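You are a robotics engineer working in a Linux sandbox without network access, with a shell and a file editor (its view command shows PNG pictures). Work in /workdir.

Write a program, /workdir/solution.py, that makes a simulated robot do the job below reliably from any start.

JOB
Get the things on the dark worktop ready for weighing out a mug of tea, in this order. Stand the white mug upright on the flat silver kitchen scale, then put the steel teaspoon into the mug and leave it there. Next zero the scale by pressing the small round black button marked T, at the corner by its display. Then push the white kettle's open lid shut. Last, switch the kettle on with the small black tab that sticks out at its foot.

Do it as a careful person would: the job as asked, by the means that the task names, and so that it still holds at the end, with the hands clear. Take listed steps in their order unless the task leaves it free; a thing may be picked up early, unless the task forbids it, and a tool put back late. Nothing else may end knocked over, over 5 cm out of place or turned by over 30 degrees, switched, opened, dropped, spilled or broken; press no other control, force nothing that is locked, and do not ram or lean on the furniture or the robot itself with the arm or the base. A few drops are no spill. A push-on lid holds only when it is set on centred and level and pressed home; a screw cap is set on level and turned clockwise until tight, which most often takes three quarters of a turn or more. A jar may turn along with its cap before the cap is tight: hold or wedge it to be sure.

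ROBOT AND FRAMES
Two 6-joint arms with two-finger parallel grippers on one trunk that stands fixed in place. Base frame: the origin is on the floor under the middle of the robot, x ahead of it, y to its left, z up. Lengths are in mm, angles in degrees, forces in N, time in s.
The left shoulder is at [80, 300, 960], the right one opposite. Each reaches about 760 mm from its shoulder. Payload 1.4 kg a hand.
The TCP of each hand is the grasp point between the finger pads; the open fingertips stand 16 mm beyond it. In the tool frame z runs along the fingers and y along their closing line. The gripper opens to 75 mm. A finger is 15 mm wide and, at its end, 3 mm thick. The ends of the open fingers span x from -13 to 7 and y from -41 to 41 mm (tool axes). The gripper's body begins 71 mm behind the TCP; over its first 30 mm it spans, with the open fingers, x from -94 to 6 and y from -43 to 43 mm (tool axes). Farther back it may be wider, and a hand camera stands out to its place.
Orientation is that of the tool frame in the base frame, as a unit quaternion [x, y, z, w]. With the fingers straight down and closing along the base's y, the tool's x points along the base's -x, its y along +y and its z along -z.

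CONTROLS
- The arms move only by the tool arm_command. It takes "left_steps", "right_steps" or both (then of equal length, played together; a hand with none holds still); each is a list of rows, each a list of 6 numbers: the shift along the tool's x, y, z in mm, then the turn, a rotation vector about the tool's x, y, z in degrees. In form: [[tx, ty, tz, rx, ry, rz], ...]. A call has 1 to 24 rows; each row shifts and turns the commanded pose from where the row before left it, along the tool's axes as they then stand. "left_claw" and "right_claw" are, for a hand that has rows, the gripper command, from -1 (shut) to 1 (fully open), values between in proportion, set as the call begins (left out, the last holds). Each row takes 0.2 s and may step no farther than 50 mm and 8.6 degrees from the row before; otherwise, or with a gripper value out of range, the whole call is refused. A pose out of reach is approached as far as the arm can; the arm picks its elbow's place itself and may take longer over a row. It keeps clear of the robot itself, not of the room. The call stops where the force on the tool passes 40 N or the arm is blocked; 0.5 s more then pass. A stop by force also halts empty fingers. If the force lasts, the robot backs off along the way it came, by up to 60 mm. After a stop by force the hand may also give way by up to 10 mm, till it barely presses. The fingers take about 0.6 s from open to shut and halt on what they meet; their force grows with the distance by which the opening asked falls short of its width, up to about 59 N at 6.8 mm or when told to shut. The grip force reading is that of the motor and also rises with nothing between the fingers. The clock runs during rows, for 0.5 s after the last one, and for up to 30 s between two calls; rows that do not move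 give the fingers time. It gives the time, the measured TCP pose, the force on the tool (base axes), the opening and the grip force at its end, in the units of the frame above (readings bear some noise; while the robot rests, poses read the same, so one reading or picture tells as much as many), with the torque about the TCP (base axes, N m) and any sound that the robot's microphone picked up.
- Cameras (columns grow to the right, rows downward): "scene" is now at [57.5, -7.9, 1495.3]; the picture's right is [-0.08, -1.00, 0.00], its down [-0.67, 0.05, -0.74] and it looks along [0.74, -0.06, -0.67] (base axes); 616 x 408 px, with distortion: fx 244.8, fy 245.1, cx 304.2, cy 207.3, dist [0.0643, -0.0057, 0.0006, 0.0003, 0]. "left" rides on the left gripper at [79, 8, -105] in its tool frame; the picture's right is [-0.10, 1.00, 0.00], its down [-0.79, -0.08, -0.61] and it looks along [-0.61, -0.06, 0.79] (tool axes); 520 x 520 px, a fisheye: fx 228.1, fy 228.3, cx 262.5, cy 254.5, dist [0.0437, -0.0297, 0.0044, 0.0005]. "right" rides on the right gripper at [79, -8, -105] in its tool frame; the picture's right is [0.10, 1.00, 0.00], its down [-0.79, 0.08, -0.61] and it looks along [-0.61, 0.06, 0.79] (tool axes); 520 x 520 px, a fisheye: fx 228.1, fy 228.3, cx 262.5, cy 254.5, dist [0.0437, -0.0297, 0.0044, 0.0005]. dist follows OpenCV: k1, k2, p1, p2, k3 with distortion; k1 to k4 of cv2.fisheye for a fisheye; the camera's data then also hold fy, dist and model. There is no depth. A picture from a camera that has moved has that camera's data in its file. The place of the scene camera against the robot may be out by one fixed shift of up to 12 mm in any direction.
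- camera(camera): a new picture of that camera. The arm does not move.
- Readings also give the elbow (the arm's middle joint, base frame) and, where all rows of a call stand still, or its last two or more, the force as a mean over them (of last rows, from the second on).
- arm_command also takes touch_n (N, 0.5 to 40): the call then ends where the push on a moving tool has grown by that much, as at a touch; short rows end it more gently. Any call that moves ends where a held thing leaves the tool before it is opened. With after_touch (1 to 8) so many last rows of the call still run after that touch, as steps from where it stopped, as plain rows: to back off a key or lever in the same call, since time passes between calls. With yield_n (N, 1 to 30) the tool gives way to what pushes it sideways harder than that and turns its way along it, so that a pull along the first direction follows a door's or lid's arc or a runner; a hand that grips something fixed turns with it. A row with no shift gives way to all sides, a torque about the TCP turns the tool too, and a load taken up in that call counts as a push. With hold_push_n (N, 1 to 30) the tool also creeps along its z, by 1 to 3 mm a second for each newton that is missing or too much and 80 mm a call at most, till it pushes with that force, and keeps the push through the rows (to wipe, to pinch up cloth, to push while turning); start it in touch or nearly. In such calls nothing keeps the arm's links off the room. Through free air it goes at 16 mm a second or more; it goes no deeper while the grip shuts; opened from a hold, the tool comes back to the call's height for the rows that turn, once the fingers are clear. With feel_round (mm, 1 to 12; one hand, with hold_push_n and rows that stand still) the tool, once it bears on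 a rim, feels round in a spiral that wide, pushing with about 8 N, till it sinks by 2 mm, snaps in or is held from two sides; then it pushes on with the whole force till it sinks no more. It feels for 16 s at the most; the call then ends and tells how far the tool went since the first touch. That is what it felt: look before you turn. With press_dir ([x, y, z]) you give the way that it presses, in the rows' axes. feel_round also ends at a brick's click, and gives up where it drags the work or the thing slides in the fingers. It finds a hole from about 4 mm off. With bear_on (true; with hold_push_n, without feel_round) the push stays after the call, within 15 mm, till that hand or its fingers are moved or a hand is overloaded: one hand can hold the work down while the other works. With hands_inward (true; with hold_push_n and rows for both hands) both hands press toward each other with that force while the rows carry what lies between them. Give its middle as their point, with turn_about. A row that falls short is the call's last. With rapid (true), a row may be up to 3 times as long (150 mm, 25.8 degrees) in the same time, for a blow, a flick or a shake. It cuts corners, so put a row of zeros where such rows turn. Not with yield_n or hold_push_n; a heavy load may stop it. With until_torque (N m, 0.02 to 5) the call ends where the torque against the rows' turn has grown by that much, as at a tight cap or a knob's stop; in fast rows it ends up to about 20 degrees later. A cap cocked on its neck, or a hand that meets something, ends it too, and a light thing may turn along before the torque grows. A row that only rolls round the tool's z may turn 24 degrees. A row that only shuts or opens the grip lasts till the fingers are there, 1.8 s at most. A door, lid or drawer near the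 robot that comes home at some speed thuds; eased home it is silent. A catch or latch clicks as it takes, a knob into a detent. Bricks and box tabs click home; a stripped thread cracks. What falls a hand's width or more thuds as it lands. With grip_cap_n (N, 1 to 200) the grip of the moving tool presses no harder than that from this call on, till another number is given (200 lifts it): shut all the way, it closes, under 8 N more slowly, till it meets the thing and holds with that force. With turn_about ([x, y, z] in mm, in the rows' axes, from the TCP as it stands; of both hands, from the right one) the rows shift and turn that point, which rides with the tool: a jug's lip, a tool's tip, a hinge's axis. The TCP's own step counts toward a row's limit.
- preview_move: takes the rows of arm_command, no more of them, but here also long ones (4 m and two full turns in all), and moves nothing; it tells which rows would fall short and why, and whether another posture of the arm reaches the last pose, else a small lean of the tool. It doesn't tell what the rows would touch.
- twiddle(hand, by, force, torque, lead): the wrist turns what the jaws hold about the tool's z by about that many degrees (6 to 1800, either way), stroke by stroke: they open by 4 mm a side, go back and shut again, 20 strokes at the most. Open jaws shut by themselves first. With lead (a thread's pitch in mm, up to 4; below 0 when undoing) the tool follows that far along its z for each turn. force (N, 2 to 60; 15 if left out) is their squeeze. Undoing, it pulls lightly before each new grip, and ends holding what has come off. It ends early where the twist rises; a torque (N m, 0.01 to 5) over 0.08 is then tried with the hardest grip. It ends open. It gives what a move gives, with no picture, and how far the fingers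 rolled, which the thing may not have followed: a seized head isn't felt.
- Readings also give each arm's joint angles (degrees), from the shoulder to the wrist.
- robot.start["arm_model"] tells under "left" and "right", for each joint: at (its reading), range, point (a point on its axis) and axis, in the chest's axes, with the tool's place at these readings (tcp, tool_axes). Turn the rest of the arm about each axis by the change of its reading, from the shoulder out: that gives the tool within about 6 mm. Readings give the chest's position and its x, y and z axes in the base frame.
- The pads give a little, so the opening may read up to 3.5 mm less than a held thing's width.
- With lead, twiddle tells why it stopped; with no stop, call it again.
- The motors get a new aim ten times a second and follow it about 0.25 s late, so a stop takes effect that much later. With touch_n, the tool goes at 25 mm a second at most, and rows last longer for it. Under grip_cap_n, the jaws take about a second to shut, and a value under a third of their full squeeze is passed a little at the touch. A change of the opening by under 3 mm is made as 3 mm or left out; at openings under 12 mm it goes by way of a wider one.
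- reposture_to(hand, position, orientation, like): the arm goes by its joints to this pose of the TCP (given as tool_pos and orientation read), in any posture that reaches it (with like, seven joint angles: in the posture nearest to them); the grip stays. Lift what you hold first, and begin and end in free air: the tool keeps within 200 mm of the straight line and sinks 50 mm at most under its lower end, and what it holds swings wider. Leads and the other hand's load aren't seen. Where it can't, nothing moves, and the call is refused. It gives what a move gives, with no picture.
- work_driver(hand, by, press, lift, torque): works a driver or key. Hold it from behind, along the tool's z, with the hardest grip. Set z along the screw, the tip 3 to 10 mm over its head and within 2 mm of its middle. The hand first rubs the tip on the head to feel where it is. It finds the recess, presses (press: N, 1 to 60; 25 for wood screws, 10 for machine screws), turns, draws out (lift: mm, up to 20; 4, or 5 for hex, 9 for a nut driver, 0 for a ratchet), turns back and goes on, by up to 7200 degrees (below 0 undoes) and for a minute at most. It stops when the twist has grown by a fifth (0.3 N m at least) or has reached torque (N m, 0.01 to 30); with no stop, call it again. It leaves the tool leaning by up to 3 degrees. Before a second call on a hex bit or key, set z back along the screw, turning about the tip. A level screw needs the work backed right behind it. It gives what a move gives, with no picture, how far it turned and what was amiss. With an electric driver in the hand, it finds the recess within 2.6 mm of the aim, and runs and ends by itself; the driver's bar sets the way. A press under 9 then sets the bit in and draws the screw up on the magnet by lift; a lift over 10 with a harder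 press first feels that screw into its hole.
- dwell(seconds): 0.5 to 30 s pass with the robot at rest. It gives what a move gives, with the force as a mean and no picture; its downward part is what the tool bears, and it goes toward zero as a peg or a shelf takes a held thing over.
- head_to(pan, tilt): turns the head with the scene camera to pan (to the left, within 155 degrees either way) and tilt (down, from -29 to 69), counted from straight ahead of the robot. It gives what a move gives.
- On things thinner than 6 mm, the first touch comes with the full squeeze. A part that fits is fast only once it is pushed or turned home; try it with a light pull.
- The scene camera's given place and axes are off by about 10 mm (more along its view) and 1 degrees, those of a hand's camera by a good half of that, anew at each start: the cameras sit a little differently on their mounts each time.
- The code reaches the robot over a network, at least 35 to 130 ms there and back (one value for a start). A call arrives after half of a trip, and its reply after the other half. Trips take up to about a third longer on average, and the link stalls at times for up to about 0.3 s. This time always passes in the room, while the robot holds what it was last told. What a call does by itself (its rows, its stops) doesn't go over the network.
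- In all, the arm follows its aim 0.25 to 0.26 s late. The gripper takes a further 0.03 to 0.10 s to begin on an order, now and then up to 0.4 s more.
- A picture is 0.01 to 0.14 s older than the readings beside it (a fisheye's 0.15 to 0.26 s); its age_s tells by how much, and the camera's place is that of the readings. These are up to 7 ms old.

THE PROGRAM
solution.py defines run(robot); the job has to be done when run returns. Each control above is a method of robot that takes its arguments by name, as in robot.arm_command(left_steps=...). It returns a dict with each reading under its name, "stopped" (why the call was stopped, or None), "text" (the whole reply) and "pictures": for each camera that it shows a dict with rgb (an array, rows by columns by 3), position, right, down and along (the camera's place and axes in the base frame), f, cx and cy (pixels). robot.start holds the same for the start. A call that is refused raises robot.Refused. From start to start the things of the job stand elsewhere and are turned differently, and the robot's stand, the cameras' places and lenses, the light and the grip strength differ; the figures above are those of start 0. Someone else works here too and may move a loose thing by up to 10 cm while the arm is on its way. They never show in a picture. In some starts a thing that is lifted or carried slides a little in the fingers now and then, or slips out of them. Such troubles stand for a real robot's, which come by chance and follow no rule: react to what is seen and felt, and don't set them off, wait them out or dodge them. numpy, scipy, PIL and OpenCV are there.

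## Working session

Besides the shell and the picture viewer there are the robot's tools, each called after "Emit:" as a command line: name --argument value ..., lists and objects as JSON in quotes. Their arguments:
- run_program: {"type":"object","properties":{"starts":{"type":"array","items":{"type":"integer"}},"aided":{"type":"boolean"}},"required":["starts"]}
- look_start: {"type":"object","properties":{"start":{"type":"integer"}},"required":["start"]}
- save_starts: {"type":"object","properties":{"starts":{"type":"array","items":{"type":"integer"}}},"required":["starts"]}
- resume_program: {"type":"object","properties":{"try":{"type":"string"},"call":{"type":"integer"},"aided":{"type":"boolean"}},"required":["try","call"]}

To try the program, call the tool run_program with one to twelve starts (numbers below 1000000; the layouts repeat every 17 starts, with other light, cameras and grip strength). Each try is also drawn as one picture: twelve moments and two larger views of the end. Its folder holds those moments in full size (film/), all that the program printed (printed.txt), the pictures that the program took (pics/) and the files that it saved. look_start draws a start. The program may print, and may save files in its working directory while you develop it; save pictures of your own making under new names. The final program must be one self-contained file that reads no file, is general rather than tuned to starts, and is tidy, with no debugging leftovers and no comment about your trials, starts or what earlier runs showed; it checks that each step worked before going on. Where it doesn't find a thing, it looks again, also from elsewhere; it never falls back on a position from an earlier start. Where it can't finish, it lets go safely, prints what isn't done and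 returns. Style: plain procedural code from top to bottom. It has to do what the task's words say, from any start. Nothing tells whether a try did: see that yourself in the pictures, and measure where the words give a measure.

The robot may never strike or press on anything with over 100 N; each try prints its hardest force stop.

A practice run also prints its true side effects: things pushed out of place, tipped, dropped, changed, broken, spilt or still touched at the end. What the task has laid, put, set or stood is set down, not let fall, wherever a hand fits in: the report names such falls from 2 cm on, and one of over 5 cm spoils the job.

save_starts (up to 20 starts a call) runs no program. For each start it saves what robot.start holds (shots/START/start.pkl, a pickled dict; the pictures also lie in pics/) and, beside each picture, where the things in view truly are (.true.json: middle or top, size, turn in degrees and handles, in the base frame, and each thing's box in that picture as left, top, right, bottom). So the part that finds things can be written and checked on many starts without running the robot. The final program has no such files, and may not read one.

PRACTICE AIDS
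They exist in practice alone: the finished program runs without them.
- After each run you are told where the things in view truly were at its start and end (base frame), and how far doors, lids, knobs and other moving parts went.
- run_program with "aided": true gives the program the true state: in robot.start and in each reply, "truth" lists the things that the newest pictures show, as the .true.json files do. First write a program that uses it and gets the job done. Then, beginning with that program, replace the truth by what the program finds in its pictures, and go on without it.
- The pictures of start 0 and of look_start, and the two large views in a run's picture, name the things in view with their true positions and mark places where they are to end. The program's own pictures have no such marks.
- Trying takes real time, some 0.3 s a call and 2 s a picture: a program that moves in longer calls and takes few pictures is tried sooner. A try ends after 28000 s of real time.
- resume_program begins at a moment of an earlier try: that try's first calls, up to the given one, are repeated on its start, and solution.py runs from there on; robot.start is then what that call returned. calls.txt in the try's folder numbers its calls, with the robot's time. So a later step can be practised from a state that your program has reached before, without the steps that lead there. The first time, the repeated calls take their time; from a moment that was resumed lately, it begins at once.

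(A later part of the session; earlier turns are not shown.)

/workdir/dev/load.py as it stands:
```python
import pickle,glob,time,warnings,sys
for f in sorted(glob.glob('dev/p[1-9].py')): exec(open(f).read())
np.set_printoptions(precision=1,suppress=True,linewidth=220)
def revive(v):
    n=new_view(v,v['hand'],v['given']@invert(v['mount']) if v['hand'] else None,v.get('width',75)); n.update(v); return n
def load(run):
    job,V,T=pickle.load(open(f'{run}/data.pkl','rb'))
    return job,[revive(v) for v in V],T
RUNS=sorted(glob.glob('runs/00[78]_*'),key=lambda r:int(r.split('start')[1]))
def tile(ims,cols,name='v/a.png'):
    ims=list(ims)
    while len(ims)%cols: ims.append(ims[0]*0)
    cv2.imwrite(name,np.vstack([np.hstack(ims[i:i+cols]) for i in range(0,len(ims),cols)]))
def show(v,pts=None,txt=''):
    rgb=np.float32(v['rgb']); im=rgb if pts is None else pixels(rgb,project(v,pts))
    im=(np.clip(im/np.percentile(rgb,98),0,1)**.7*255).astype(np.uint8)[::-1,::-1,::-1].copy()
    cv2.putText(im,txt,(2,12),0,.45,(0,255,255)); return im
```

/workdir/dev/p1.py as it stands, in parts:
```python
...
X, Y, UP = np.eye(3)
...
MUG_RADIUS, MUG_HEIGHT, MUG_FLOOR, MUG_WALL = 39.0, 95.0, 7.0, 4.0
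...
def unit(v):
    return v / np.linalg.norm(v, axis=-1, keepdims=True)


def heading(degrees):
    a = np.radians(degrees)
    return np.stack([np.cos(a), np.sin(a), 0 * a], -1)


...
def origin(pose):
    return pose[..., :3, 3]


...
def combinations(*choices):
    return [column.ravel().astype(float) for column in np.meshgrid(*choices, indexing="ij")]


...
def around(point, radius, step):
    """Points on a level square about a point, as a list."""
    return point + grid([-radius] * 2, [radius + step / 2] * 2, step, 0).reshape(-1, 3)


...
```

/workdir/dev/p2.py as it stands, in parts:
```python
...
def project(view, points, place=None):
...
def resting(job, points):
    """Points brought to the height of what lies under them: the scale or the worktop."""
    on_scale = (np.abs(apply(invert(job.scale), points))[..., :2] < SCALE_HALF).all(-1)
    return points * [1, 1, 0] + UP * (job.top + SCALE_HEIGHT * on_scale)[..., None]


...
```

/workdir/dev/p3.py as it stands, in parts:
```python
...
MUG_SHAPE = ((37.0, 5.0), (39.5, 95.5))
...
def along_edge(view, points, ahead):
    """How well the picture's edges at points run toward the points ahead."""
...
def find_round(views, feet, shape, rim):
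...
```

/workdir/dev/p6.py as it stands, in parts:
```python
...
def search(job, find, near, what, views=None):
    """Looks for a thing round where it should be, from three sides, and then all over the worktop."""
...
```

Emit:
run_program --starts '[52,54,55,56,57,58,59,67]'

```text
start 52: the program ran to its end; ended at 441 s after 212 calls; force stops 0; side effects: none; picture: runs/012_start52/film.png
truly, at the start (base frame, mm): mug middle [525.0, -400.0, 957.0], turned 43.0 degrees; kitchen scale pan top [637.0, 92.0, 928.0], turned 180.0 degrees; teaspoon middle [562.0, -214.0, 917.0], turned -52.0 degrees; tea mug top [512.0, -412.0, 917.0], turned 43.0 degrees; kitchen scale tare button middle [582.0, 196.0, 929.0], slid to -0.0 (shut 0.0, open 2.0); kettle lid middle [763.0, -255.0, 1182.0], turned to 82.0 degrees (shut 0.0, open 82.0); kettle switch middle [665.0, -257.0, 948.0], turned to 0.0 degrees (shut 0.0, open 14.0); kitchen scale middle [637.0, 110.0, 919.0], turned 180.0 degrees
truly, at the end (base frame, mm): mug middle [644.0, 106.0, 975.0], turned 58.0 degrees; kitchen scale pan top [638.0, 92.0, 928.0], turned 180.0 degrees; teaspoon middle [656.0, 105.0, 1001.0], turned -170.0 degrees; tea mug top [635.0, 91.0, 935.0], turned 58.0 degrees; kitchen scale tare button middle [583.0, 196.0, 929.0], slid to -0.0 (shut 0.0, open 2.0); kettle lid middle [763.0, -205.0, 1125.0], turned to -0.0 degrees (shut 0.0, open 82.0); kettle switch middle [666.0, -257.0, 939.0], turned to 14.0 degrees (shut 0.0, open 14.0)
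truly, parts that move: kitchen scale tare button slides from 0 (shut) to 2 (open) mm: -0 at the start, -0 to 2 on the way, -0 at the end; kettle lid turns from 0 (shut) to 82 (open) degrees: 82 at the start, -0 to 82 on the way, -0 at the end; kettle switch turns from 0 (shut) to 14 (open) degrees: 0 at the start, 0 to 14 on the way, 14 at the end; top sink counter drawer slides from 0 (shut) to 475 (open) mm: 0 at the start, 0 to 0 on the way, 0 at the end; dial turns from 0 (shut) to 355 (open) degrees: 0 at the start, 0 to 0 on the way, 0 at the end; second sink counter drawer slides from 0 (shut) to 475 (open) mm: 0 at the start, 0 to 0 on the way, 0 at the end

start 54: the program ran to its end; ended at 495 s after 246 calls; force stops 0; side effects: none; picture: runs/012_start54/film.png
truly, at the start (base frame, mm): mug middle [551.0, -305.0, 957.0], turned -143.0 degrees; kitchen scale pan top [637.0, 192.0, 928.0], turned 180.0 degrees; teaspoon middle [568.0, -94.0, 917.0], turned -173.0 degrees; tea mug top [565.0, -294.0, 917.0], turned -143.0 degrees; kitchen scale tare button middle [582.0, 296.0, 929.0], slid to -0.0 (shut 0.0, open 2.0); kettle lid middle [763.0, -155.0, 1182.0], turned to 82.0 degrees (shut 0.0, open 82.0); kettle switch middle [665.0, -157.0, 948.0], turned to 0.0 degrees (shut 0.0, open 14.0); kitchen scale middle [637.0, 210.0, 919.0], turned 180.0 degrees
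truly, at the end (base frame, mm): mug middle [652.0, 173.0, 975.0], turned -37.0 degrees; kitchen scale pan top [638.0, 192.0, 928.0], turned 180.0 degrees; teaspoon middle [659.0, 171.0, 1000.0], turned 139.0 degrees; tea mug top [638.0, 183.0, 935.0], turned -37.0 degrees; kitchen scale tare button middle [583.0, 296.0, 929.0], slid to -0.0 (shut 0.0, open 2.0); kettle lid middle [763.0, -105.0, 1125.0], turned to -0.0 degrees (shut 0.0, open 82.0); kettle switch middle [666.0, -157.0, 939.0], turned to 14.0 degrees (shut 0.0, open 14.0); kitchen scale middle [638.0, 210.0, 919.0], turned 180.0 degrees
truly, parts that move: kitchen scale tare button slides from 0 (shut) to 2 (open) mm: -0 at the start, -0 to 2 on the way, -0 at the end; kettle lid turns from 0 (shut) to 82 (open) degrees: 82 at the start, -0 to 82 on the way, -0 at the end; kettle switch turns from 0 (shut) to 14 (open) degrees: 0 at the start, 0 to 14 on the way, 14 at the end; top sink counter drawer slides from 0 (shut) to 475 (open) mm: 0 at the start, 0 to 0 on the way, 0 at the end; dial turns from 0 (shut) to 355 (open) degrees: 0 at the start, 0 to 0 on the way, 0 at the end; second sink counter drawer slides from 0 (shut) to 475 (open) mm: 0 at the start, 0 to 0 on the way, 0 at the end

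start 55: the program ran to its end; ended at 457 s after 235 calls; force stops 0; side effects: none; picture: runs/012_start55/film.png
truly, at the start (base frame, mm): mug middle [554.0, -186.0, 957.0], turned -5.0 degrees; kitchen scale pan top [637.0, 192.0, 928.0], turned 180.0 degrees; teaspoon middle [640.0, -45.0, 917.0], turned 90.0 degrees; kitchen scale tare button middle [582.0, 296.0, 929.0], slid to -0.0 (shut 0.0, open 2.0); kettle lid middle [763.0, -155.0, 1182.0], turned to 82.0 degrees (shut 0.0, open 82.0); kettle switch middle [665.0, -157.0, 948.0], turned to 0.0 degrees (shut 0.0, open 14.0); kitchen scale middle [637.0, 210.0, 919.0], turned 180.0 degrees; kitchen timer middle [750.0, -330.0, 927.0], turned -90.0 degrees; dial middle [750.0, -330.0, 958.0], turned to 0.0 degrees (shut 0.0, open 355.0); top sink counter drawer middle [719.0, -89.0, 787.0], slid to 0.0 (shut 0.0, open 475.0); kettle base middle [762.0, -102.0, 921.0], turned -90.0 degrees; kettle middle [762.0, -133.0, 1024.0], turned -90.0 degrees
truly, at the end (base frame, mm): mug middle [660.0, 196.0, 975.0], turned 37.0 degrees; kitchen scale pan top [638.0, 192.0, 928.0], turned 180.0 degrees; teaspoon middle [669.0, 186.0, 1000.0], turned -165.0 degrees; tea mug top [645.0, 185.0, 935.0], turned 37.0 degrees; kitchen scale tare button middle [583.0, 296.0, 929.0], slid to -0.0 (shut 0.0, open 2.0); kettle lid middle [763.0, -105.0, 1125.0], turned to -0.0 degrees (shut 0.0, open 82.0); kettle switch middle [667.0, -157.0, 939.0], turned to 14.0 degrees (shut 0.0, open 14.0)
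truly, parts that move: kitchen scale tare button slides from 0 (shut) to 2 (open) mm: -0 at the start, -0 to 2 on the way, -0 at the end; kettle lid turns from 0 (shut) to 82 (open) degrees: 82 at the start, -0 to 82 on the way, -0 at the end; kettle switch turns from 0 (shut) to 14 (open) degrees: 0 at the start, 0 to 14 on the way, 14 at the end; dial turns from 0 (shut) to 355 (open) degrees: 0 at the start, 0 to 0 on the way, 0 at the end; top sink counter drawer slides from 0 (shut) to 475 (open) mm: 0 at the start, 0 to 0 on the way, 0 at the end; second sink counter drawer slides from 0 (shut) to 475 (open) mm: 0 at the start, 0 to 0 on the way, 0 at the end

start 56: the program ran to its end; ended at 586 s after 287 calls; force stops 0; side effects: none; picture: runs/012_start56/film.png
truly, at the start (base frame, mm): mug middle [532.0, -211.0, 957.0], turned 65.0 degrees; kitchen scale pan top [637.0, 192.0, 928.0], turned 180.0 degrees; teaspoon middle [565.0, -27.0, 917.0], turned -19.0 degrees; kitchen scale tare button middle [582.0, 296.0, 929.0], slid to -0.0 (shut 0.0, open 2.0); kettle lid middle [763.0, -155.0, 1182.0], turned to 82.0 degrees (shut 0.0, open 82.0); kettle switch middle [665.0, -157.0, 948.0], turned to 0.0 degrees (shut 0.0, open 14.0); kitchen scale middle [637.0, 210.0, 919.0], turned 180.0 degrees; kitchen timer middle [750.0, -330.0, 927.0], turned -90.0 degrees; dial middle [750.0, -330.0, 958.0], turned to 0.0 degrees (shut 0.0, open 355.0)
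truly, at the end (base frame, mm): mug middle [655.0, 170.0, 975.0], turned -48.0 degrees; kitchen scale pan top [638.0, 192.0, 928.0], turned -180.0 degrees; teaspoon middle [654.0, 166.0, 999.0], turned 113.0 degrees; tea mug top [643.0, 183.0, 935.0], turned -48.0 degrees; kitchen scale tare button middle [583.0, 296.0, 929.0], slid to -0.0 (shut 0.0, open 2.0); kettle lid middle [763.0, -105.0, 1125.0], turned to -0.0 degrees (shut 0.0, open 82.0); kettle switch middle [666.0, -157.0, 939.0], turned to 14.0 degrees (shut 0.0, open 14.0)
truly, parts that move: kitchen scale tare button slides from 0 (shut) to 2 (open) mm: -0 at the start, -0 to 2 on the way, -0 at the end; kettle lid turns from 0 (shut) to 82 (open) degrees: 82 at the start, -0 to 82 on the way, -0 at the end; kettle switch turns from 0 (shut) to 14 (open) degrees: 0 at the start, 0 to 14 on the way, 14 at the end; dial turns from 0 (shut) to 355 (open) degrees: 0 at the start, 0 to 0 on the way, 0 at the end; top sink counter drawer slides from 0 (shut) to 475 (open) mm: 0 at the start, 0 to 0 on the way, 0 at the end; second sink counter drawer slides from 0 (shut) to 475 (open) mm: 0 at the start, 0 to 0 on the way, 0 at the end

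start 57: the program ran to its end; ended at 493 s after 251 calls; force stops 0; side effects: none; picture: runs/012_start57/film.png
truly, at the start (base frame, mm): mug middle [559.0, -175.0, 957.0], turned -50.0 degrees; kitchen scale pan top [637.0, 192.0, 928.0], turned 180.0 degrees; teaspoon middle [579.0, 12.0, 917.0], turned -18.0 degrees; tea mug top [547.0, -161.0, 917.0], turned -50.0 degrees; kitchen scale tare button middle [582.0, 296.0, 929.0], slid to -0.0 (shut 0.0, open 2.0); kettle lid middle [763.0, -155.0, 1182.0], turned to 82.0 degrees (shut 0.0, open 82.0); kettle switch middle [665.0, -157.0, 948.0], turned to 0.0 degrees (shut 0.0, open 14.0); kitchen scale middle [637.0, 210.0, 919.0], turned 180.0 degrees; kitchen timer middle [750.0, -330.0, 927.0], turned -90.0 degrees; dial middle [750.0, -330.0, 958.0], turned to 0.0 degrees (shut 0.0, open 355.0); top sink counter drawer middle [719.0, -89.0, 787.0], slid to 0.0 (shut 0.0, open 475.0); kettle base middle [762.0, -102.0, 921.0], turned -90.0 degrees; kettle middle [762.0, -133.0, 1024.0], turned -90.0 degrees
truly, at the end (base frame, mm): mug middle [660.0, 183.0, 975.0], turned -38.0 degrees; kitchen scale pan top [638.0, 192.0, 928.0], turned -180.0 degrees; teaspoon middle [664.0, 180.0, 999.0], turned 146.0 degrees; tea mug top [646.0, 194.0, 935.0], turned -38.0 degrees; kitchen scale tare button middle [583.0, 296.0, 929.0], slid to -0.0 (shut 0.0, open 2.0); kettle lid middle [763.0, -105.0, 1125.0], turned to -0.0 degrees (shut 0.0, open 82.0); kettle switch middle [667.0, -157.0, 939.0], turned to 14.0 degrees (shut 0.0, open 14.0)
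truly, parts that move: kitchen scale tare button slides from 0 (shut) to 2 (open) mm: -0 at the start, -0 to 2 on the way, -0 at the end; kettle lid turns from 0 (shut) to 82 (open) degrees: 82 at the start, -0 to 82 on the way, -0 at the end; kettle switch turns from 0 (shut) to 14 (open) degrees: 0 at the start, 0 to 14 on the way, 14 at the end; dial turns from 0 (shut) to 355 (open) degrees: 0 at the start, 0 to 0 on the way, 0 at the end; top sink counter drawer slides from 0 (shut) to 475 (open) mm: 0 at the start, 0 to 0 on the way, 0 at the end; second sink counter drawer slides from 0 (shut) to 475 (open) mm: 0 at the start, 0 to 0 on the way, 0 at the end

start 58: the program ran to its end; ended at 534 s after 275 calls; force stops 0; side effects: none; picture: runs/012_start58/film.png
truly, at the start (base frame, mm): mug middle [575.0, -159.0, 957.0], turned 68.0 degrees; kitchen scale pan top [637.0, 192.0, 928.0], turned 180.0 degrees; teaspoon middle [592.0, 14.0, 917.0], turned 103.0 degrees; tea mug top [568.0, -176.0, 917.0], turned 68.0 degrees; kitchen scale tare button middle [582.0, 296.0, 929.0], slid to -0.0 (shut 0.0, open 2.0); kettle lid middle [763.0, -155.0, 1182.0], turned to 82.0 degrees (shut 0.0, open 82.0); kettle switch middle [665.0, -157.0, 948.0], turned to 0.0 degrees (shut 0.0, open 14.0); kitchen scale middle [637.0, 210.0, 919.0], turned 180.0 degrees; kitchen timer middle [750.0, -330.0, 927.0], turned -90.0 degrees; dial middle [750.0, -330.0, 958.0], turned to 0.0 degrees (shut 0.0, open 355.0); top sink counter drawer middle [719.0, -89.0, 787.0], slid to 0.0 (shut 0.0, open 475.0); kettle base middle [762.0, -102.0, 921.0], turned -90.0 degrees; kettle middle [762.0, -133.0, 1024.0], turned -90.0 degrees
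truly, at the end (base frame, mm): mug middle [659.0, 186.0, 975.0], turned 1.0 degrees; kitchen scale pan top [638.0, 192.0, 928.0], turned 180.0 degrees; teaspoon middle [667.0, 195.0, 1002.0], turned -128.0 degrees; tea mug top [641.0, 186.0, 935.0], turned 1.0 degrees; kitchen scale tare button middle [583.0, 296.0, 929.0], slid to -0.0 (shut 0.0, open 2.0); kettle lid middle [763.0, -105.0, 1125.0], turned to -0.0 degrees (shut 0.0, open 82.0); kettle switch middle [667.0, -157.0, 939.0], turned to 14.0 degrees (shut 0.0, open 14.0)
truly, parts that move: kitchen scale tare button slides from 0 (shut) to 2 (open) mm: -0 at the start, -0 to 2 on the way, -0 at the end; kettle lid turns from 0 (shut) to 82 (open) degrees: 82 at the start, -0 to 82 on the way, -0 at the end; kettle switch turns from 0 (shut) to 14 (open) degrees: 0 at the start, 0 to 14 on the way, 14 at the end; dial turns from 0 (shut) to 355 (open) degrees: 0 at the start, 0 to 0 on the way, 0 at the end; top sink counter drawer slides from 0 (shut) to 475 (open) mm: 0 at the start, 0 to 0 on the way, 0 at the end; second sink counter drawer slides from 0 (shut) to 475 (open) mm: 0 at the start, 0 to 0 on the way, 0 at the end

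start 59: the program ran to its end; ended at 404 s after 197 calls; force stops 0; side effects: none; picture: runs/012_start59/film.png
truly, at the start (base frame, mm): mug middle [496.0, -447.0, 957.0], turned 62.0 degrees; kitchen scale pan top [587.0, 42.0, 928.0], turned 180.0 degrees; teaspoon middle [490.0, -211.0, 917.0], turned -48.0 degrees; tea mug top [488.0, -463.0, 917.0], turned 62.0 degrees; kitchen scale tare button middle [532.0, 146.0, 929.0], slid to -0.0 (shut 0.0, open 2.0); kettle lid middle [713.0, -305.0, 1182.0], turned to 82.0 degrees (shut 0.0, open 82.0); kettle switch middle [615.0, -307.0, 948.0], turned to 0.0 degrees (shut 0.0, open 14.0); kitchen scale middle [587.0, 60.0, 919.0], turned 180.0 degrees
truly, at the end (base frame, mm): mug middle [599.0, 48.0, 975.0], turned 47.0 degrees; kitchen scale pan top [587.0, 42.0, 928.0], turned -180.0 degrees; teaspoon middle [604.0, 49.0, 999.0], turned -147.0 degrees; tea mug top [587.0, 35.0, 935.0], turned 47.0 degrees; kitchen scale tare button middle [532.0, 146.0, 929.0], slid to -0.0 (shut 0.0, open 2.0); kettle lid middle [713.0, -255.0, 1125.0], turned to -0.0 degrees (shut 0.0, open 82.0); kettle switch middle [617.0, -307.0, 939.0], turned to 14.0 degrees (shut 0.0, open 14.0); dial middle [700.0, -480.0, 958.0], turned to 0.0 degrees (shut 0.0, open 355.0); kitchen timer middle [700.0, -480.0, 927.0], turned -90.0 degrees
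truly, parts that move: kitchen scale tare button slides from 0 (shut) to 2 (open) mm: -0 at the start, -0 to 2 on the way, -0 at the end; kettle lid turns from 0 (shut) to 82 (open) degrees: 82 at the start, -0 to 82 on the way, -0 at the end; kettle switch turns from 0 (shut) to 14 (open) degrees: 0 at the start, 0 to 14 on the way, 14 at the end; dial turns from 0 (shut) to 355 (open) degrees: 0 at the start, 0 to 0 on the way, 0 at the end; top sink counter drawer slides from 0 (shut) to 475 (open) mm: 0 at the start, 0 to 0 on the way, 0 at the end; second sink counter drawer slides from 0 (shut) to 475 (open) mm: 0 at the start, 0 to 0 on the way, 0 at the end

start 67: the program ran to its end; ended at 420 s after 205 calls; force stops 0; side effects: none; picture: runs/012_start67/film.png
truly, at the start (base frame, mm): mug middle [548.0, -516.0, 957.0], turned 5.0 degrees; kitchen scale pan top [587.0, 42.0, 928.0], turned 180.0 degrees; teaspoon middle [558.0, -89.0, 917.0], turned 173.0 degrees; tea mug top [530.0, -518.0, 917.0], turned 5.0 degrees; kitchen scale tare button middle [532.0, 146.0, 929.0], slid to -0.0 (shut 0.0, open 2.0); kettle lid middle [713.0, -305.0, 1182.0], turned to 82.0 degrees (shut 0.0, open 82.0); kettle switch middle [615.0, -307.0, 948.0], turned to 0.0 degrees (shut 0.0, open 14.0); kitchen scale middle [587.0, 60.0, 919.0], turned 180.0 degrees
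truly, at the end (base frame, mm): mug middle [594.0, 57.0, 975.0], turned 28.0 degrees; kitchen scale pan top [588.0, 42.0, 928.0], turned 180.0 degrees; teaspoon middle [601.0, 47.0, 1000.0], turned -173.0 degrees; tea mug top [578.0, 49.0, 935.0], turned 28.0 degrees; kitchen scale tare button middle [533.0, 146.0, 929.0], slid to -0.0 (shut 0.0, open 2.0); kettle lid middle [713.0, -255.0, 1125.0], turned to -0.0 degrees (shut 0.0, open 82.0); kettle switch middle [616.0, -307.0, 939.0], turned to 14.0 degrees (shut 0.0, open 14.0); dial middle [700.0, -480.0, 958.0], turned to 0.0 degrees (shut 0.0, open 355.0); kitchen timer middle [700.0, -480.0, 927.0], turned -90.0 degrees; kettle middle [712.0, -283.0, 1024.0], turned -90.0 degrees
truly, parts that move: kitchen scale tare button slides from 0 (shut) to 2 (open) mm: -0 at the start, -0 to 2 on the way, -0 at the end; kettle lid turns from 0 (shut) to 82 (open) degrees: 82 at the start, -0 to 82 on the way, -0 at the end; kettle switch turns from 0 (shut) to 14 (open) degrees: 0 at the start, 0 to 14 on the way, 14 at the end; dial turns from 0 (shut) to 355 (open) degrees: 0 at the start, 0 to 0 on the way, 0 at the end; top sink counter drawer slides from 0 (shut) to 475 (open) mm: 0 at the start, 0 to 0 on the way, 0 at the end; second sink counter drawer slides from 0 (shut) to 475 (open) mm: 0 at the start, 0 to 0 on the way, 0 at the end
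```

```bash
cd /workdir; cat > dev/brief.py <<'E'
import sys,re,glob
for r in sorted(sum((glob.glob(a) for a in sys.argv[1:]),[])):
    L=open(r+'/log.txt').read().splitlines(); out=[]; stack={}
    for l in L:
        d=len(l)-len(l.lstrip()); t=l.strip()
        if t.startswith('#'):
            m=re.search(r' w([\d.]+) g\d+ +(.*)',t)
            if m:
                x=re.sub(r'miss\[.*?\]|EXERT \S+','',m.group(2)).strip()
                if x: out.append('<%s %s %s>'%(t.split()[0],re.search(r'tip\[.*?\]',t).group(0),re.sub(r'stopped in row \d+ \(\w+ hand\): |; the commanded.*','',x)[:70]))
                if ' W0 ' in t and stack.get(d-2,'').startswith('grasp'): out.append('w'+m.group(1))
        elif t.startswith('='):
            f=stack.get(d,'').split()[0]; v=t.split()
            if f=='plan_transfer': out.append('| %s %s%s %s'%(stack[d].split()[1][:2],v[1][0],'F' if 'True' in v[2] else 'h',v[4]))
            elif f=='seen_in_place':
                if v[1]=='None': out.append('NOTSEEN')
            elif f in('grasp','deliver'):
                if v[1]!='True': out.append(f.upper()+'-FAIL')
            elif f in('scale_has_moved','lid_stands_open'):
                if v[1]!='False': out.append(f.upper())
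            elif f in('spoon_is_in_mug','display_reads_zero','lamp_is_lit'):
                if v[1]!='True': out.append('NOT-'+f)
            elif f=='map_the_worktop' and 'None' in t: out.append(t)
        elif t:
            stack[d]=t
            if t.startswith('survey') and d and not stack.get(0,'').startswith('map'): out.append('SURVEY')
    print(r.split('/')[1],' '.join(out), open(r+'/printed.txt').read()[:300].strip())
E
python3 dev/brief.py 'runs/012_*'
```

```text
012_start52 | mu rh 3.2 | mu lF 0.6 | sp rF 2.1 <#164 tip[567.8 207.2 17.4] heard: click> NOT-display_reads_zero <#181 tip[725.1 -226.4 280.5] heard: click> <#205 tip[658.7 -245.1 30.3] heard: click> 
012_start54 | mu rh 3.2 | mu lF 0.5 | sp rh 4.1 | sp lF 1.7 <#199 tip[577.0 299.3 20.0] heard: click> <#213 tip[731.2 -135.6 273.9] heard: click> <#239 tip[654.0 -160.8 29.1] heard: click> 
012_start55 | mu rh 3.0 | mu lF 0.7 | sp rh 9.2 | sp lF 2.1 <#190 tip[588.3 286.8 20.8] heard: click> <#205 tip[734.9 -146.4 276.8] heard: click> <#228 tip[664.4 -167.4 29.9] heard: click> 
012_start56 | mu rh 3.6 | mu lF 1.1 <#73 tip[527.0 -139.4 132.3] the held thing left the tool> GRASP-FAIL | mu lF 0.9 | sp lh 4.5 NOTSEEN | sp lh 4.6 | sp lF 2.2 <#243 tip[584.0 290.4 19.7] heard: click> <#257 tip[728.8 -141.9 276.4] heard: click> <#280 tip[660.9 -163.2 29.6] heard: click> 
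012_start57 | mu rh 3.0 NOTSEEN | mu rh 3.0 | mu lF 0.7 | sp lh 4.7 | sp lF 2.2 <#207 tip[586.5 286.9 18.5] heard: click> <#221 tip[732.2 -148.9 273.3] heard: click> <#244 tip[663.4 -167.8 30.1] heard: click> 
012_start58 | mu rh 3.2 | mu lF 0.9 SURVEY | sp lh 7.0 | sp lF 2.1 SURVEY <#231 tip[593.7 288.0 20.6] heard: click> <#245 tip[737.6 -151.0 275.8] heard: click> <#268 tip[666.7 -171.3 30.9] heard: click> 
012_start59 | mu rF 1.3 | sp rF 1.7 GRASP-FAIL | sp rF 2.3 <#152 tip[528.9 146.8 18.5] heard: click> <#166 tip[686.6 -283.4 266.4] heard: click> <#190 tip[613.0 -303.6 29.2] heard: click> 
012_start67 | mu rF 1.7 | sp rh 4.7 | sp rF 1.7 <#162 tip[542.0 128.6 18.0] heard: click> <#175 tip[675.6 -307.3 270.1] heard: click> <#198 tip[599.6 -327.7 27.8] heard: click> 
```

```bash
cd /workdir; cat > dev/t.py <<'E'
exec(open('dev/load.py').read())
ims=[]
for r in sorted(glob.glob('runs/012_*')):
  job,V,T=load(r)
  pos=[v for v in V if v['tag']=='put_spoon_in_mug'][-3:]
  neg=[v for v in V if v['tag']=='stand_mug_on_scale/search'][-3:]
  for v in pos+neg:
    c=np.array([519,519])-project(v,origin(job.mug)+80*UP)
    ims.append(cv2.resize(cv2.getRectSubPix(show(v),(150,150),(float(c[0]),float(c[1]))),None,fx=1,fy=1))
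tile(ims,12)
E
python3 dev/t.py
```

```text
(no output)
```

View /workdir/v/a.png

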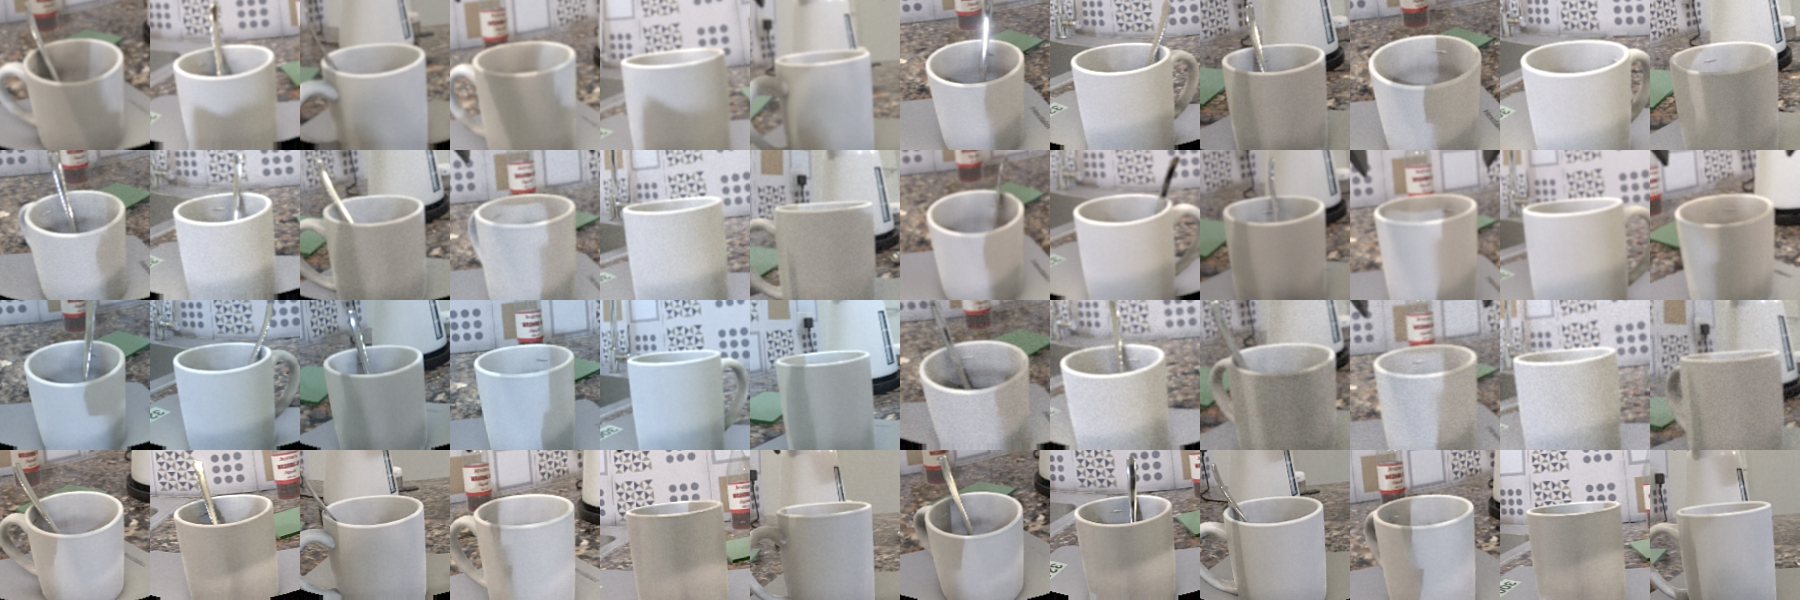

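```bash
cd /workdir; cat > dev/t.py <<'E'
exec(open('dev/load.py').read())
def handle_score(job, views, w=(1.5,3.0), mode=0):
    yaw, reach, lean, askew = combinations(np.arange(0, 360, 3), (28, 31, 34, 37), (0.15, 0.3, 0.45, 0.6), (-0.3, -0.15, 0, 0.15, 0.3))
    rise = np.linspace(-24, 36, 16)[:, None]
    way = UP + lean[:, None] * heading(yaw) + askew[:, None] * heading(yaw + 90)
    points = (reach[:, None] * heading(yaw))[:, None] + way[:, None] * rise
    rim = origin(job.mug) + MUG_HEIGHT * UP
    total = 0
    for view in views:
        sight = origin(view["place"]) - rim - points
        crossing = points - sight * points[..., 2:] / sight[..., 2:]
        shown = (points[..., 2] > 0) | (np.linalg.norm(crossing, axis=-1) < MUG_RADIUS - MUG_WALL)
        across = unit(np.cross(way[:, None], sight))
        if mode==0:
            e = [along_edge(view, rim + points + side * across, rim + points + side * across + way[:, None]) for side in (2.5, -2.5)]
            f = np.minimum(*e)+np.mean(e,0)
        else:
            e = [along_edge(view, rim + points + side * across, rim + points + side * across + way[:, None]) for side in (2.5, -2.5)]
            far = [along_edge(view, rim + points + side * across, rim + points + side * across + way[:, None]) for side in (9, -9)]
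            f = np.minimum(*e)+np.mean(e,0)-np.maximum(np.mean(far,0),0)
        total = total + (np.nan_to_num(f) * shown).mean(1)
    return total.max() / len(views)
for r in sorted(glob.glob('runs/012_*')):
  job,V,T=load(r)
  pos=[v for v in V if v['tag']=='put_spoon_in_mug'][-3:]
  neg=[v for v in V if v['tag']=='stand_mug_on_scale/search'][-3:]
  t=time.time()
  out=[]
  for vs in (pos,neg):
    feet = resting(job, around(origin(job.mug),150,6.0)); sc,foot=find_round(vs,feet,MUG_SHAPE,1)
    far=feet[np.linalg.norm(feet-origin(job.mug),axis=1)>50]; 
    out.append('mug %.2f d%.0f (else %.2f) spoon %.2f %.2f'%(sc,np.linalg.norm(foot-origin(job.mug)),find_round(vs,far,MUG_SHAPE,1)[0],handle_score(job,vs),handle_score(job,vs,mode=1)))
  print(r[5:],' | '.join(out), '%.1fs'%(time.time()-t))
E
python3 dev/t.py 2>&1 | grep -v Warn; grep -B12 -A3 'heard' runs/012_start52/log.txt | sed 's/^ *//' | cut -c1-120| head -18;  sed -n '/^put_spoon/,/= False/p' runs/012_start59/log.txt | sed 's/^ *//' | cut -c1-140 | tail -18;  grep -B12 -A5 'held thing' runs/012_start56/log.txt | sed 's/^ *//' | cut -c1-120
```

```text
012_start52 mug 0.43 d0 (else 0.13) spoon 0.41 0.37 | mug 0.41 d1 (else 0.15) spoon 0.11 0.07 1.7s
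012_start54 mug 0.49 d0 (else 0.14) spoon 0.37 0.33 | mug 0.58 d0 (else 0.15) spoon 0.07 0.02 1.5s
012_start55 mug 0.52 d0 (else 0.14) spoon 0.45 0.43 | mug 0.47 d0 (else 0.19) spoon 0.11 0.07 1.4s
012_start56 mug 0.55 d0 (else 0.14) spoon 0.28 0.25 | mug 0.52 d1 (else 0.23) spoon 0.10 0.04 1.4s
012_start57 mug 0.50 d0 (else 0.12) spoon 0.31 0.26 | mug 0.60 d0 (else 0.18) spoon 0.12 0.08 1.4s
012_start58 mug 0.28 d3 (else 0.13) spoon 0.22 0.18 | mug 0.28 d6 (else 0.17) spoon 0.11 0.05 1.4s
012_start59 mug 0.57 d0 (else 0.12) spoon 0.36 0.31 | mug 0.62 d0 (else 0.15) spoon 0.16 0.13 1.4s
012_start67 mug 0.59 d0 (else 0.14) spoon 0.55 0.52 | mug 0.66 d1 (else 0.16) spoon 0.22 0.19 1.4s
search mug near 622 104 925
= [622 103 925 yaw 54] (0.3s)
spoon_is_in_mug 
= True (0.0s)
zero_scale 
#157 t331 l  tip[563.5 209.0 59.3] F-2 lag[4 -2 -3 -0 -0 0] w75.1 g0    miss[-4 2 3]
#159 LOOK 29 left drift[3.5 -1.1 0.1 0.0 0.4 0.0]
press 
#160 t335 l W0 tip[569.0 208.1 59.2] F-0 lag[2 -2 -3 -0 0 -0] w0.0 g38   
#161 t337 l  tip[569.5 207.5 35.8] F-0 lag[0 -2 -8 -0 1 -0] w0.0 g38    miss[2 -0 5]
#162 t339 l  tip[567.5 207.5 30.7] F0 lag[0 -1 -7 -0 1 -0] w0.0 g38    miss[0 -0 -1]
#163 t341 l  tip[568.7 207.7 22.0] F2 lag[-1 -1 -10 -0 1 -0] w0.0 g38    miss[1 -0 3]
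#164 t343 l  tip[567.8 207.2 17.4] F6 lag[-0 -1 -6 -0 1 -0] w0.0 g38  heard: click  EXERT -5.0
#165 t345 l  tip[568.8 207.0 20.2] F2 lag[-1 -1 -9 -0 1 -0] w0.0 g38    EXERT 0.0
#166 t347 l  tip[563.1 208.5 39.8] F-1 lag[1 -1 8 -0 -1 -0] w0.0 g38    miss[-3 1 -16]
#167 t350 l W75 tip[563.1 208.2 40.3] F-2 lag[1 -1 7 -0 -1 -0] w75.1 g0   
--
= False (0.0s)
#73 t150 r  tip[497.9 -211.6 175.7] F2 lag[0 1 -1 -0 -0 -1] w74.7 g0    miss[-0 -1 1]
#75 LOOK 16 right drift[-0.6 0.7 -0.4 -0.1 -0.3 0.1]
= [492 -210 911 yaw -47] (1.9s)
plan_transfer spoon[492 -210 911 yaw -47]
= right final=True cost 1.7 goal [594 41 1018 yaw -150] J[25 28 85 64 -11 -108] -> J[33 30 82 -5 -3 1] (0.2s)
#76 t156 r  tip[461.7 -226.2 129.1] F2 lag[3 40 -59 -18 31 78] w74.7 g0   
#77 t160 r  tip[471.2 -186.8 76.0] F2 lag[-2 1 -5 -0 1 0] w74.7 g0    miss[2 -1 5]
#79 LOOK 17 right drift[-1.1 0.3 -0.3 -0.4 -0.4 -0.1]
seen_in_place 
= [492 -210 911 yaw -47] (0.0s)
grasp 
#80 t164 r W32 tip[469.3 -186.2 74.3] F1 lag[-1 1 -4 -0 1 0] w31.5 g0   
#81 t166 r  tip[478.0 -194.2 17.9] F2 lag[0 -1 -7 -0 1 -0] w31.5 g0    miss[-1 2 4]
#82 t168 r  tip[478.4 -196.3 12.9] F1 lag[1 -0 -5 0 1 0] w31.5 g0    miss[-0 -0 -2]
#83 t170 r  tip[480.2 -195.9 2.5] F5 lag[-0 -1 -9 -0 1 0] w31.8 g1    miss[1 0 4]
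#84 t171 r  tip[480.1 -195.9 2.3] F6 lag[-0 -1 -9 -0 1 0] w31.8 g0    EXERT -1.0
#85 t175 r W0 tip[478.9 -196.4 2.3] F5 lag[1 -0 -9 0 1 0] w0.0 g32   
= False (0.1s)
#63 t127 l  tip[515.9 237.1 129.1] F-2 lag[-29 -325 -16 -6 -10 -33] w75.0 g0   
#64 t131 l  tip[483.0 -89.9 113.8] F-2 lag[2 -2 1 -0 -0 0] w75.0 g0    miss[-2 2 -1]
#66 LOOK 13 left drift[-1.9 1.1 -2.7 0.4 0.2 -0.2]
seen_in_place 
= [542 -100 908 yaw -18] (0.0s)
grasp 
#67 t134 l W46 tip[481.6 -88.8 110.9] F-1 lag[2 -2 1 -0 -0 -0] w46.0 g0   
#68 t136 l  tip[485.0 -91.2 115.4] F-0 lag[0 -1 -1 -0 0 -0] w46.0 g0    miss[1 -1 1]
#69 t138 l  tip[523.1 -133.5 78.3] F-3 lag[-0 -1 -5 0 0 0] w46.0 g0    miss[1 -0 4]
#70 t140 l  tip[522.6 -133.4 74.5] F-2 lag[-0 -1 -5 0 0 -0] w46.0 g0    miss[-0 -0 -0]
#71 t142 l W0 tip[523.4 -133.6 74.8] F0 lag[-1 -1 -5 0 0 -0] w7.8 g58   
#72 t144 l  tip[524.6 -133.3 76.1] F-3 lag[-2 -1 -6 0 1 -0] w7.8 g58    EXERT 3.0
#73 t147 l  tip[527.0 -139.4 132.3] F1 lag[0 -0 0 -0 -0 -0] w0.0 g44 stopped in row 10 (left hand): the held thing left 
= False (0.0s)
#74 t149 l  tip[527.0 -139.3 132.3] F0 lag[-0 -0 0 -0 0 0] w0.0 g44    EXERT 0.0
#75 t151 l W13 tip[527.1 -139.2 132.3] F0 lag[-0 -0 -0 0 0 0] w14.0 g0   
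#76 t153 l W46 tip[527.2 -139.2 132.3] F1 lag[-0 -0 0 0 0 -0] w46.0 g0   
#77 t156 l  tip[488.6 -99.0 174.3] F2 lag[-2 4 4 0 -0 -0] w46.0 g0    miss[2 -4 -4]
```

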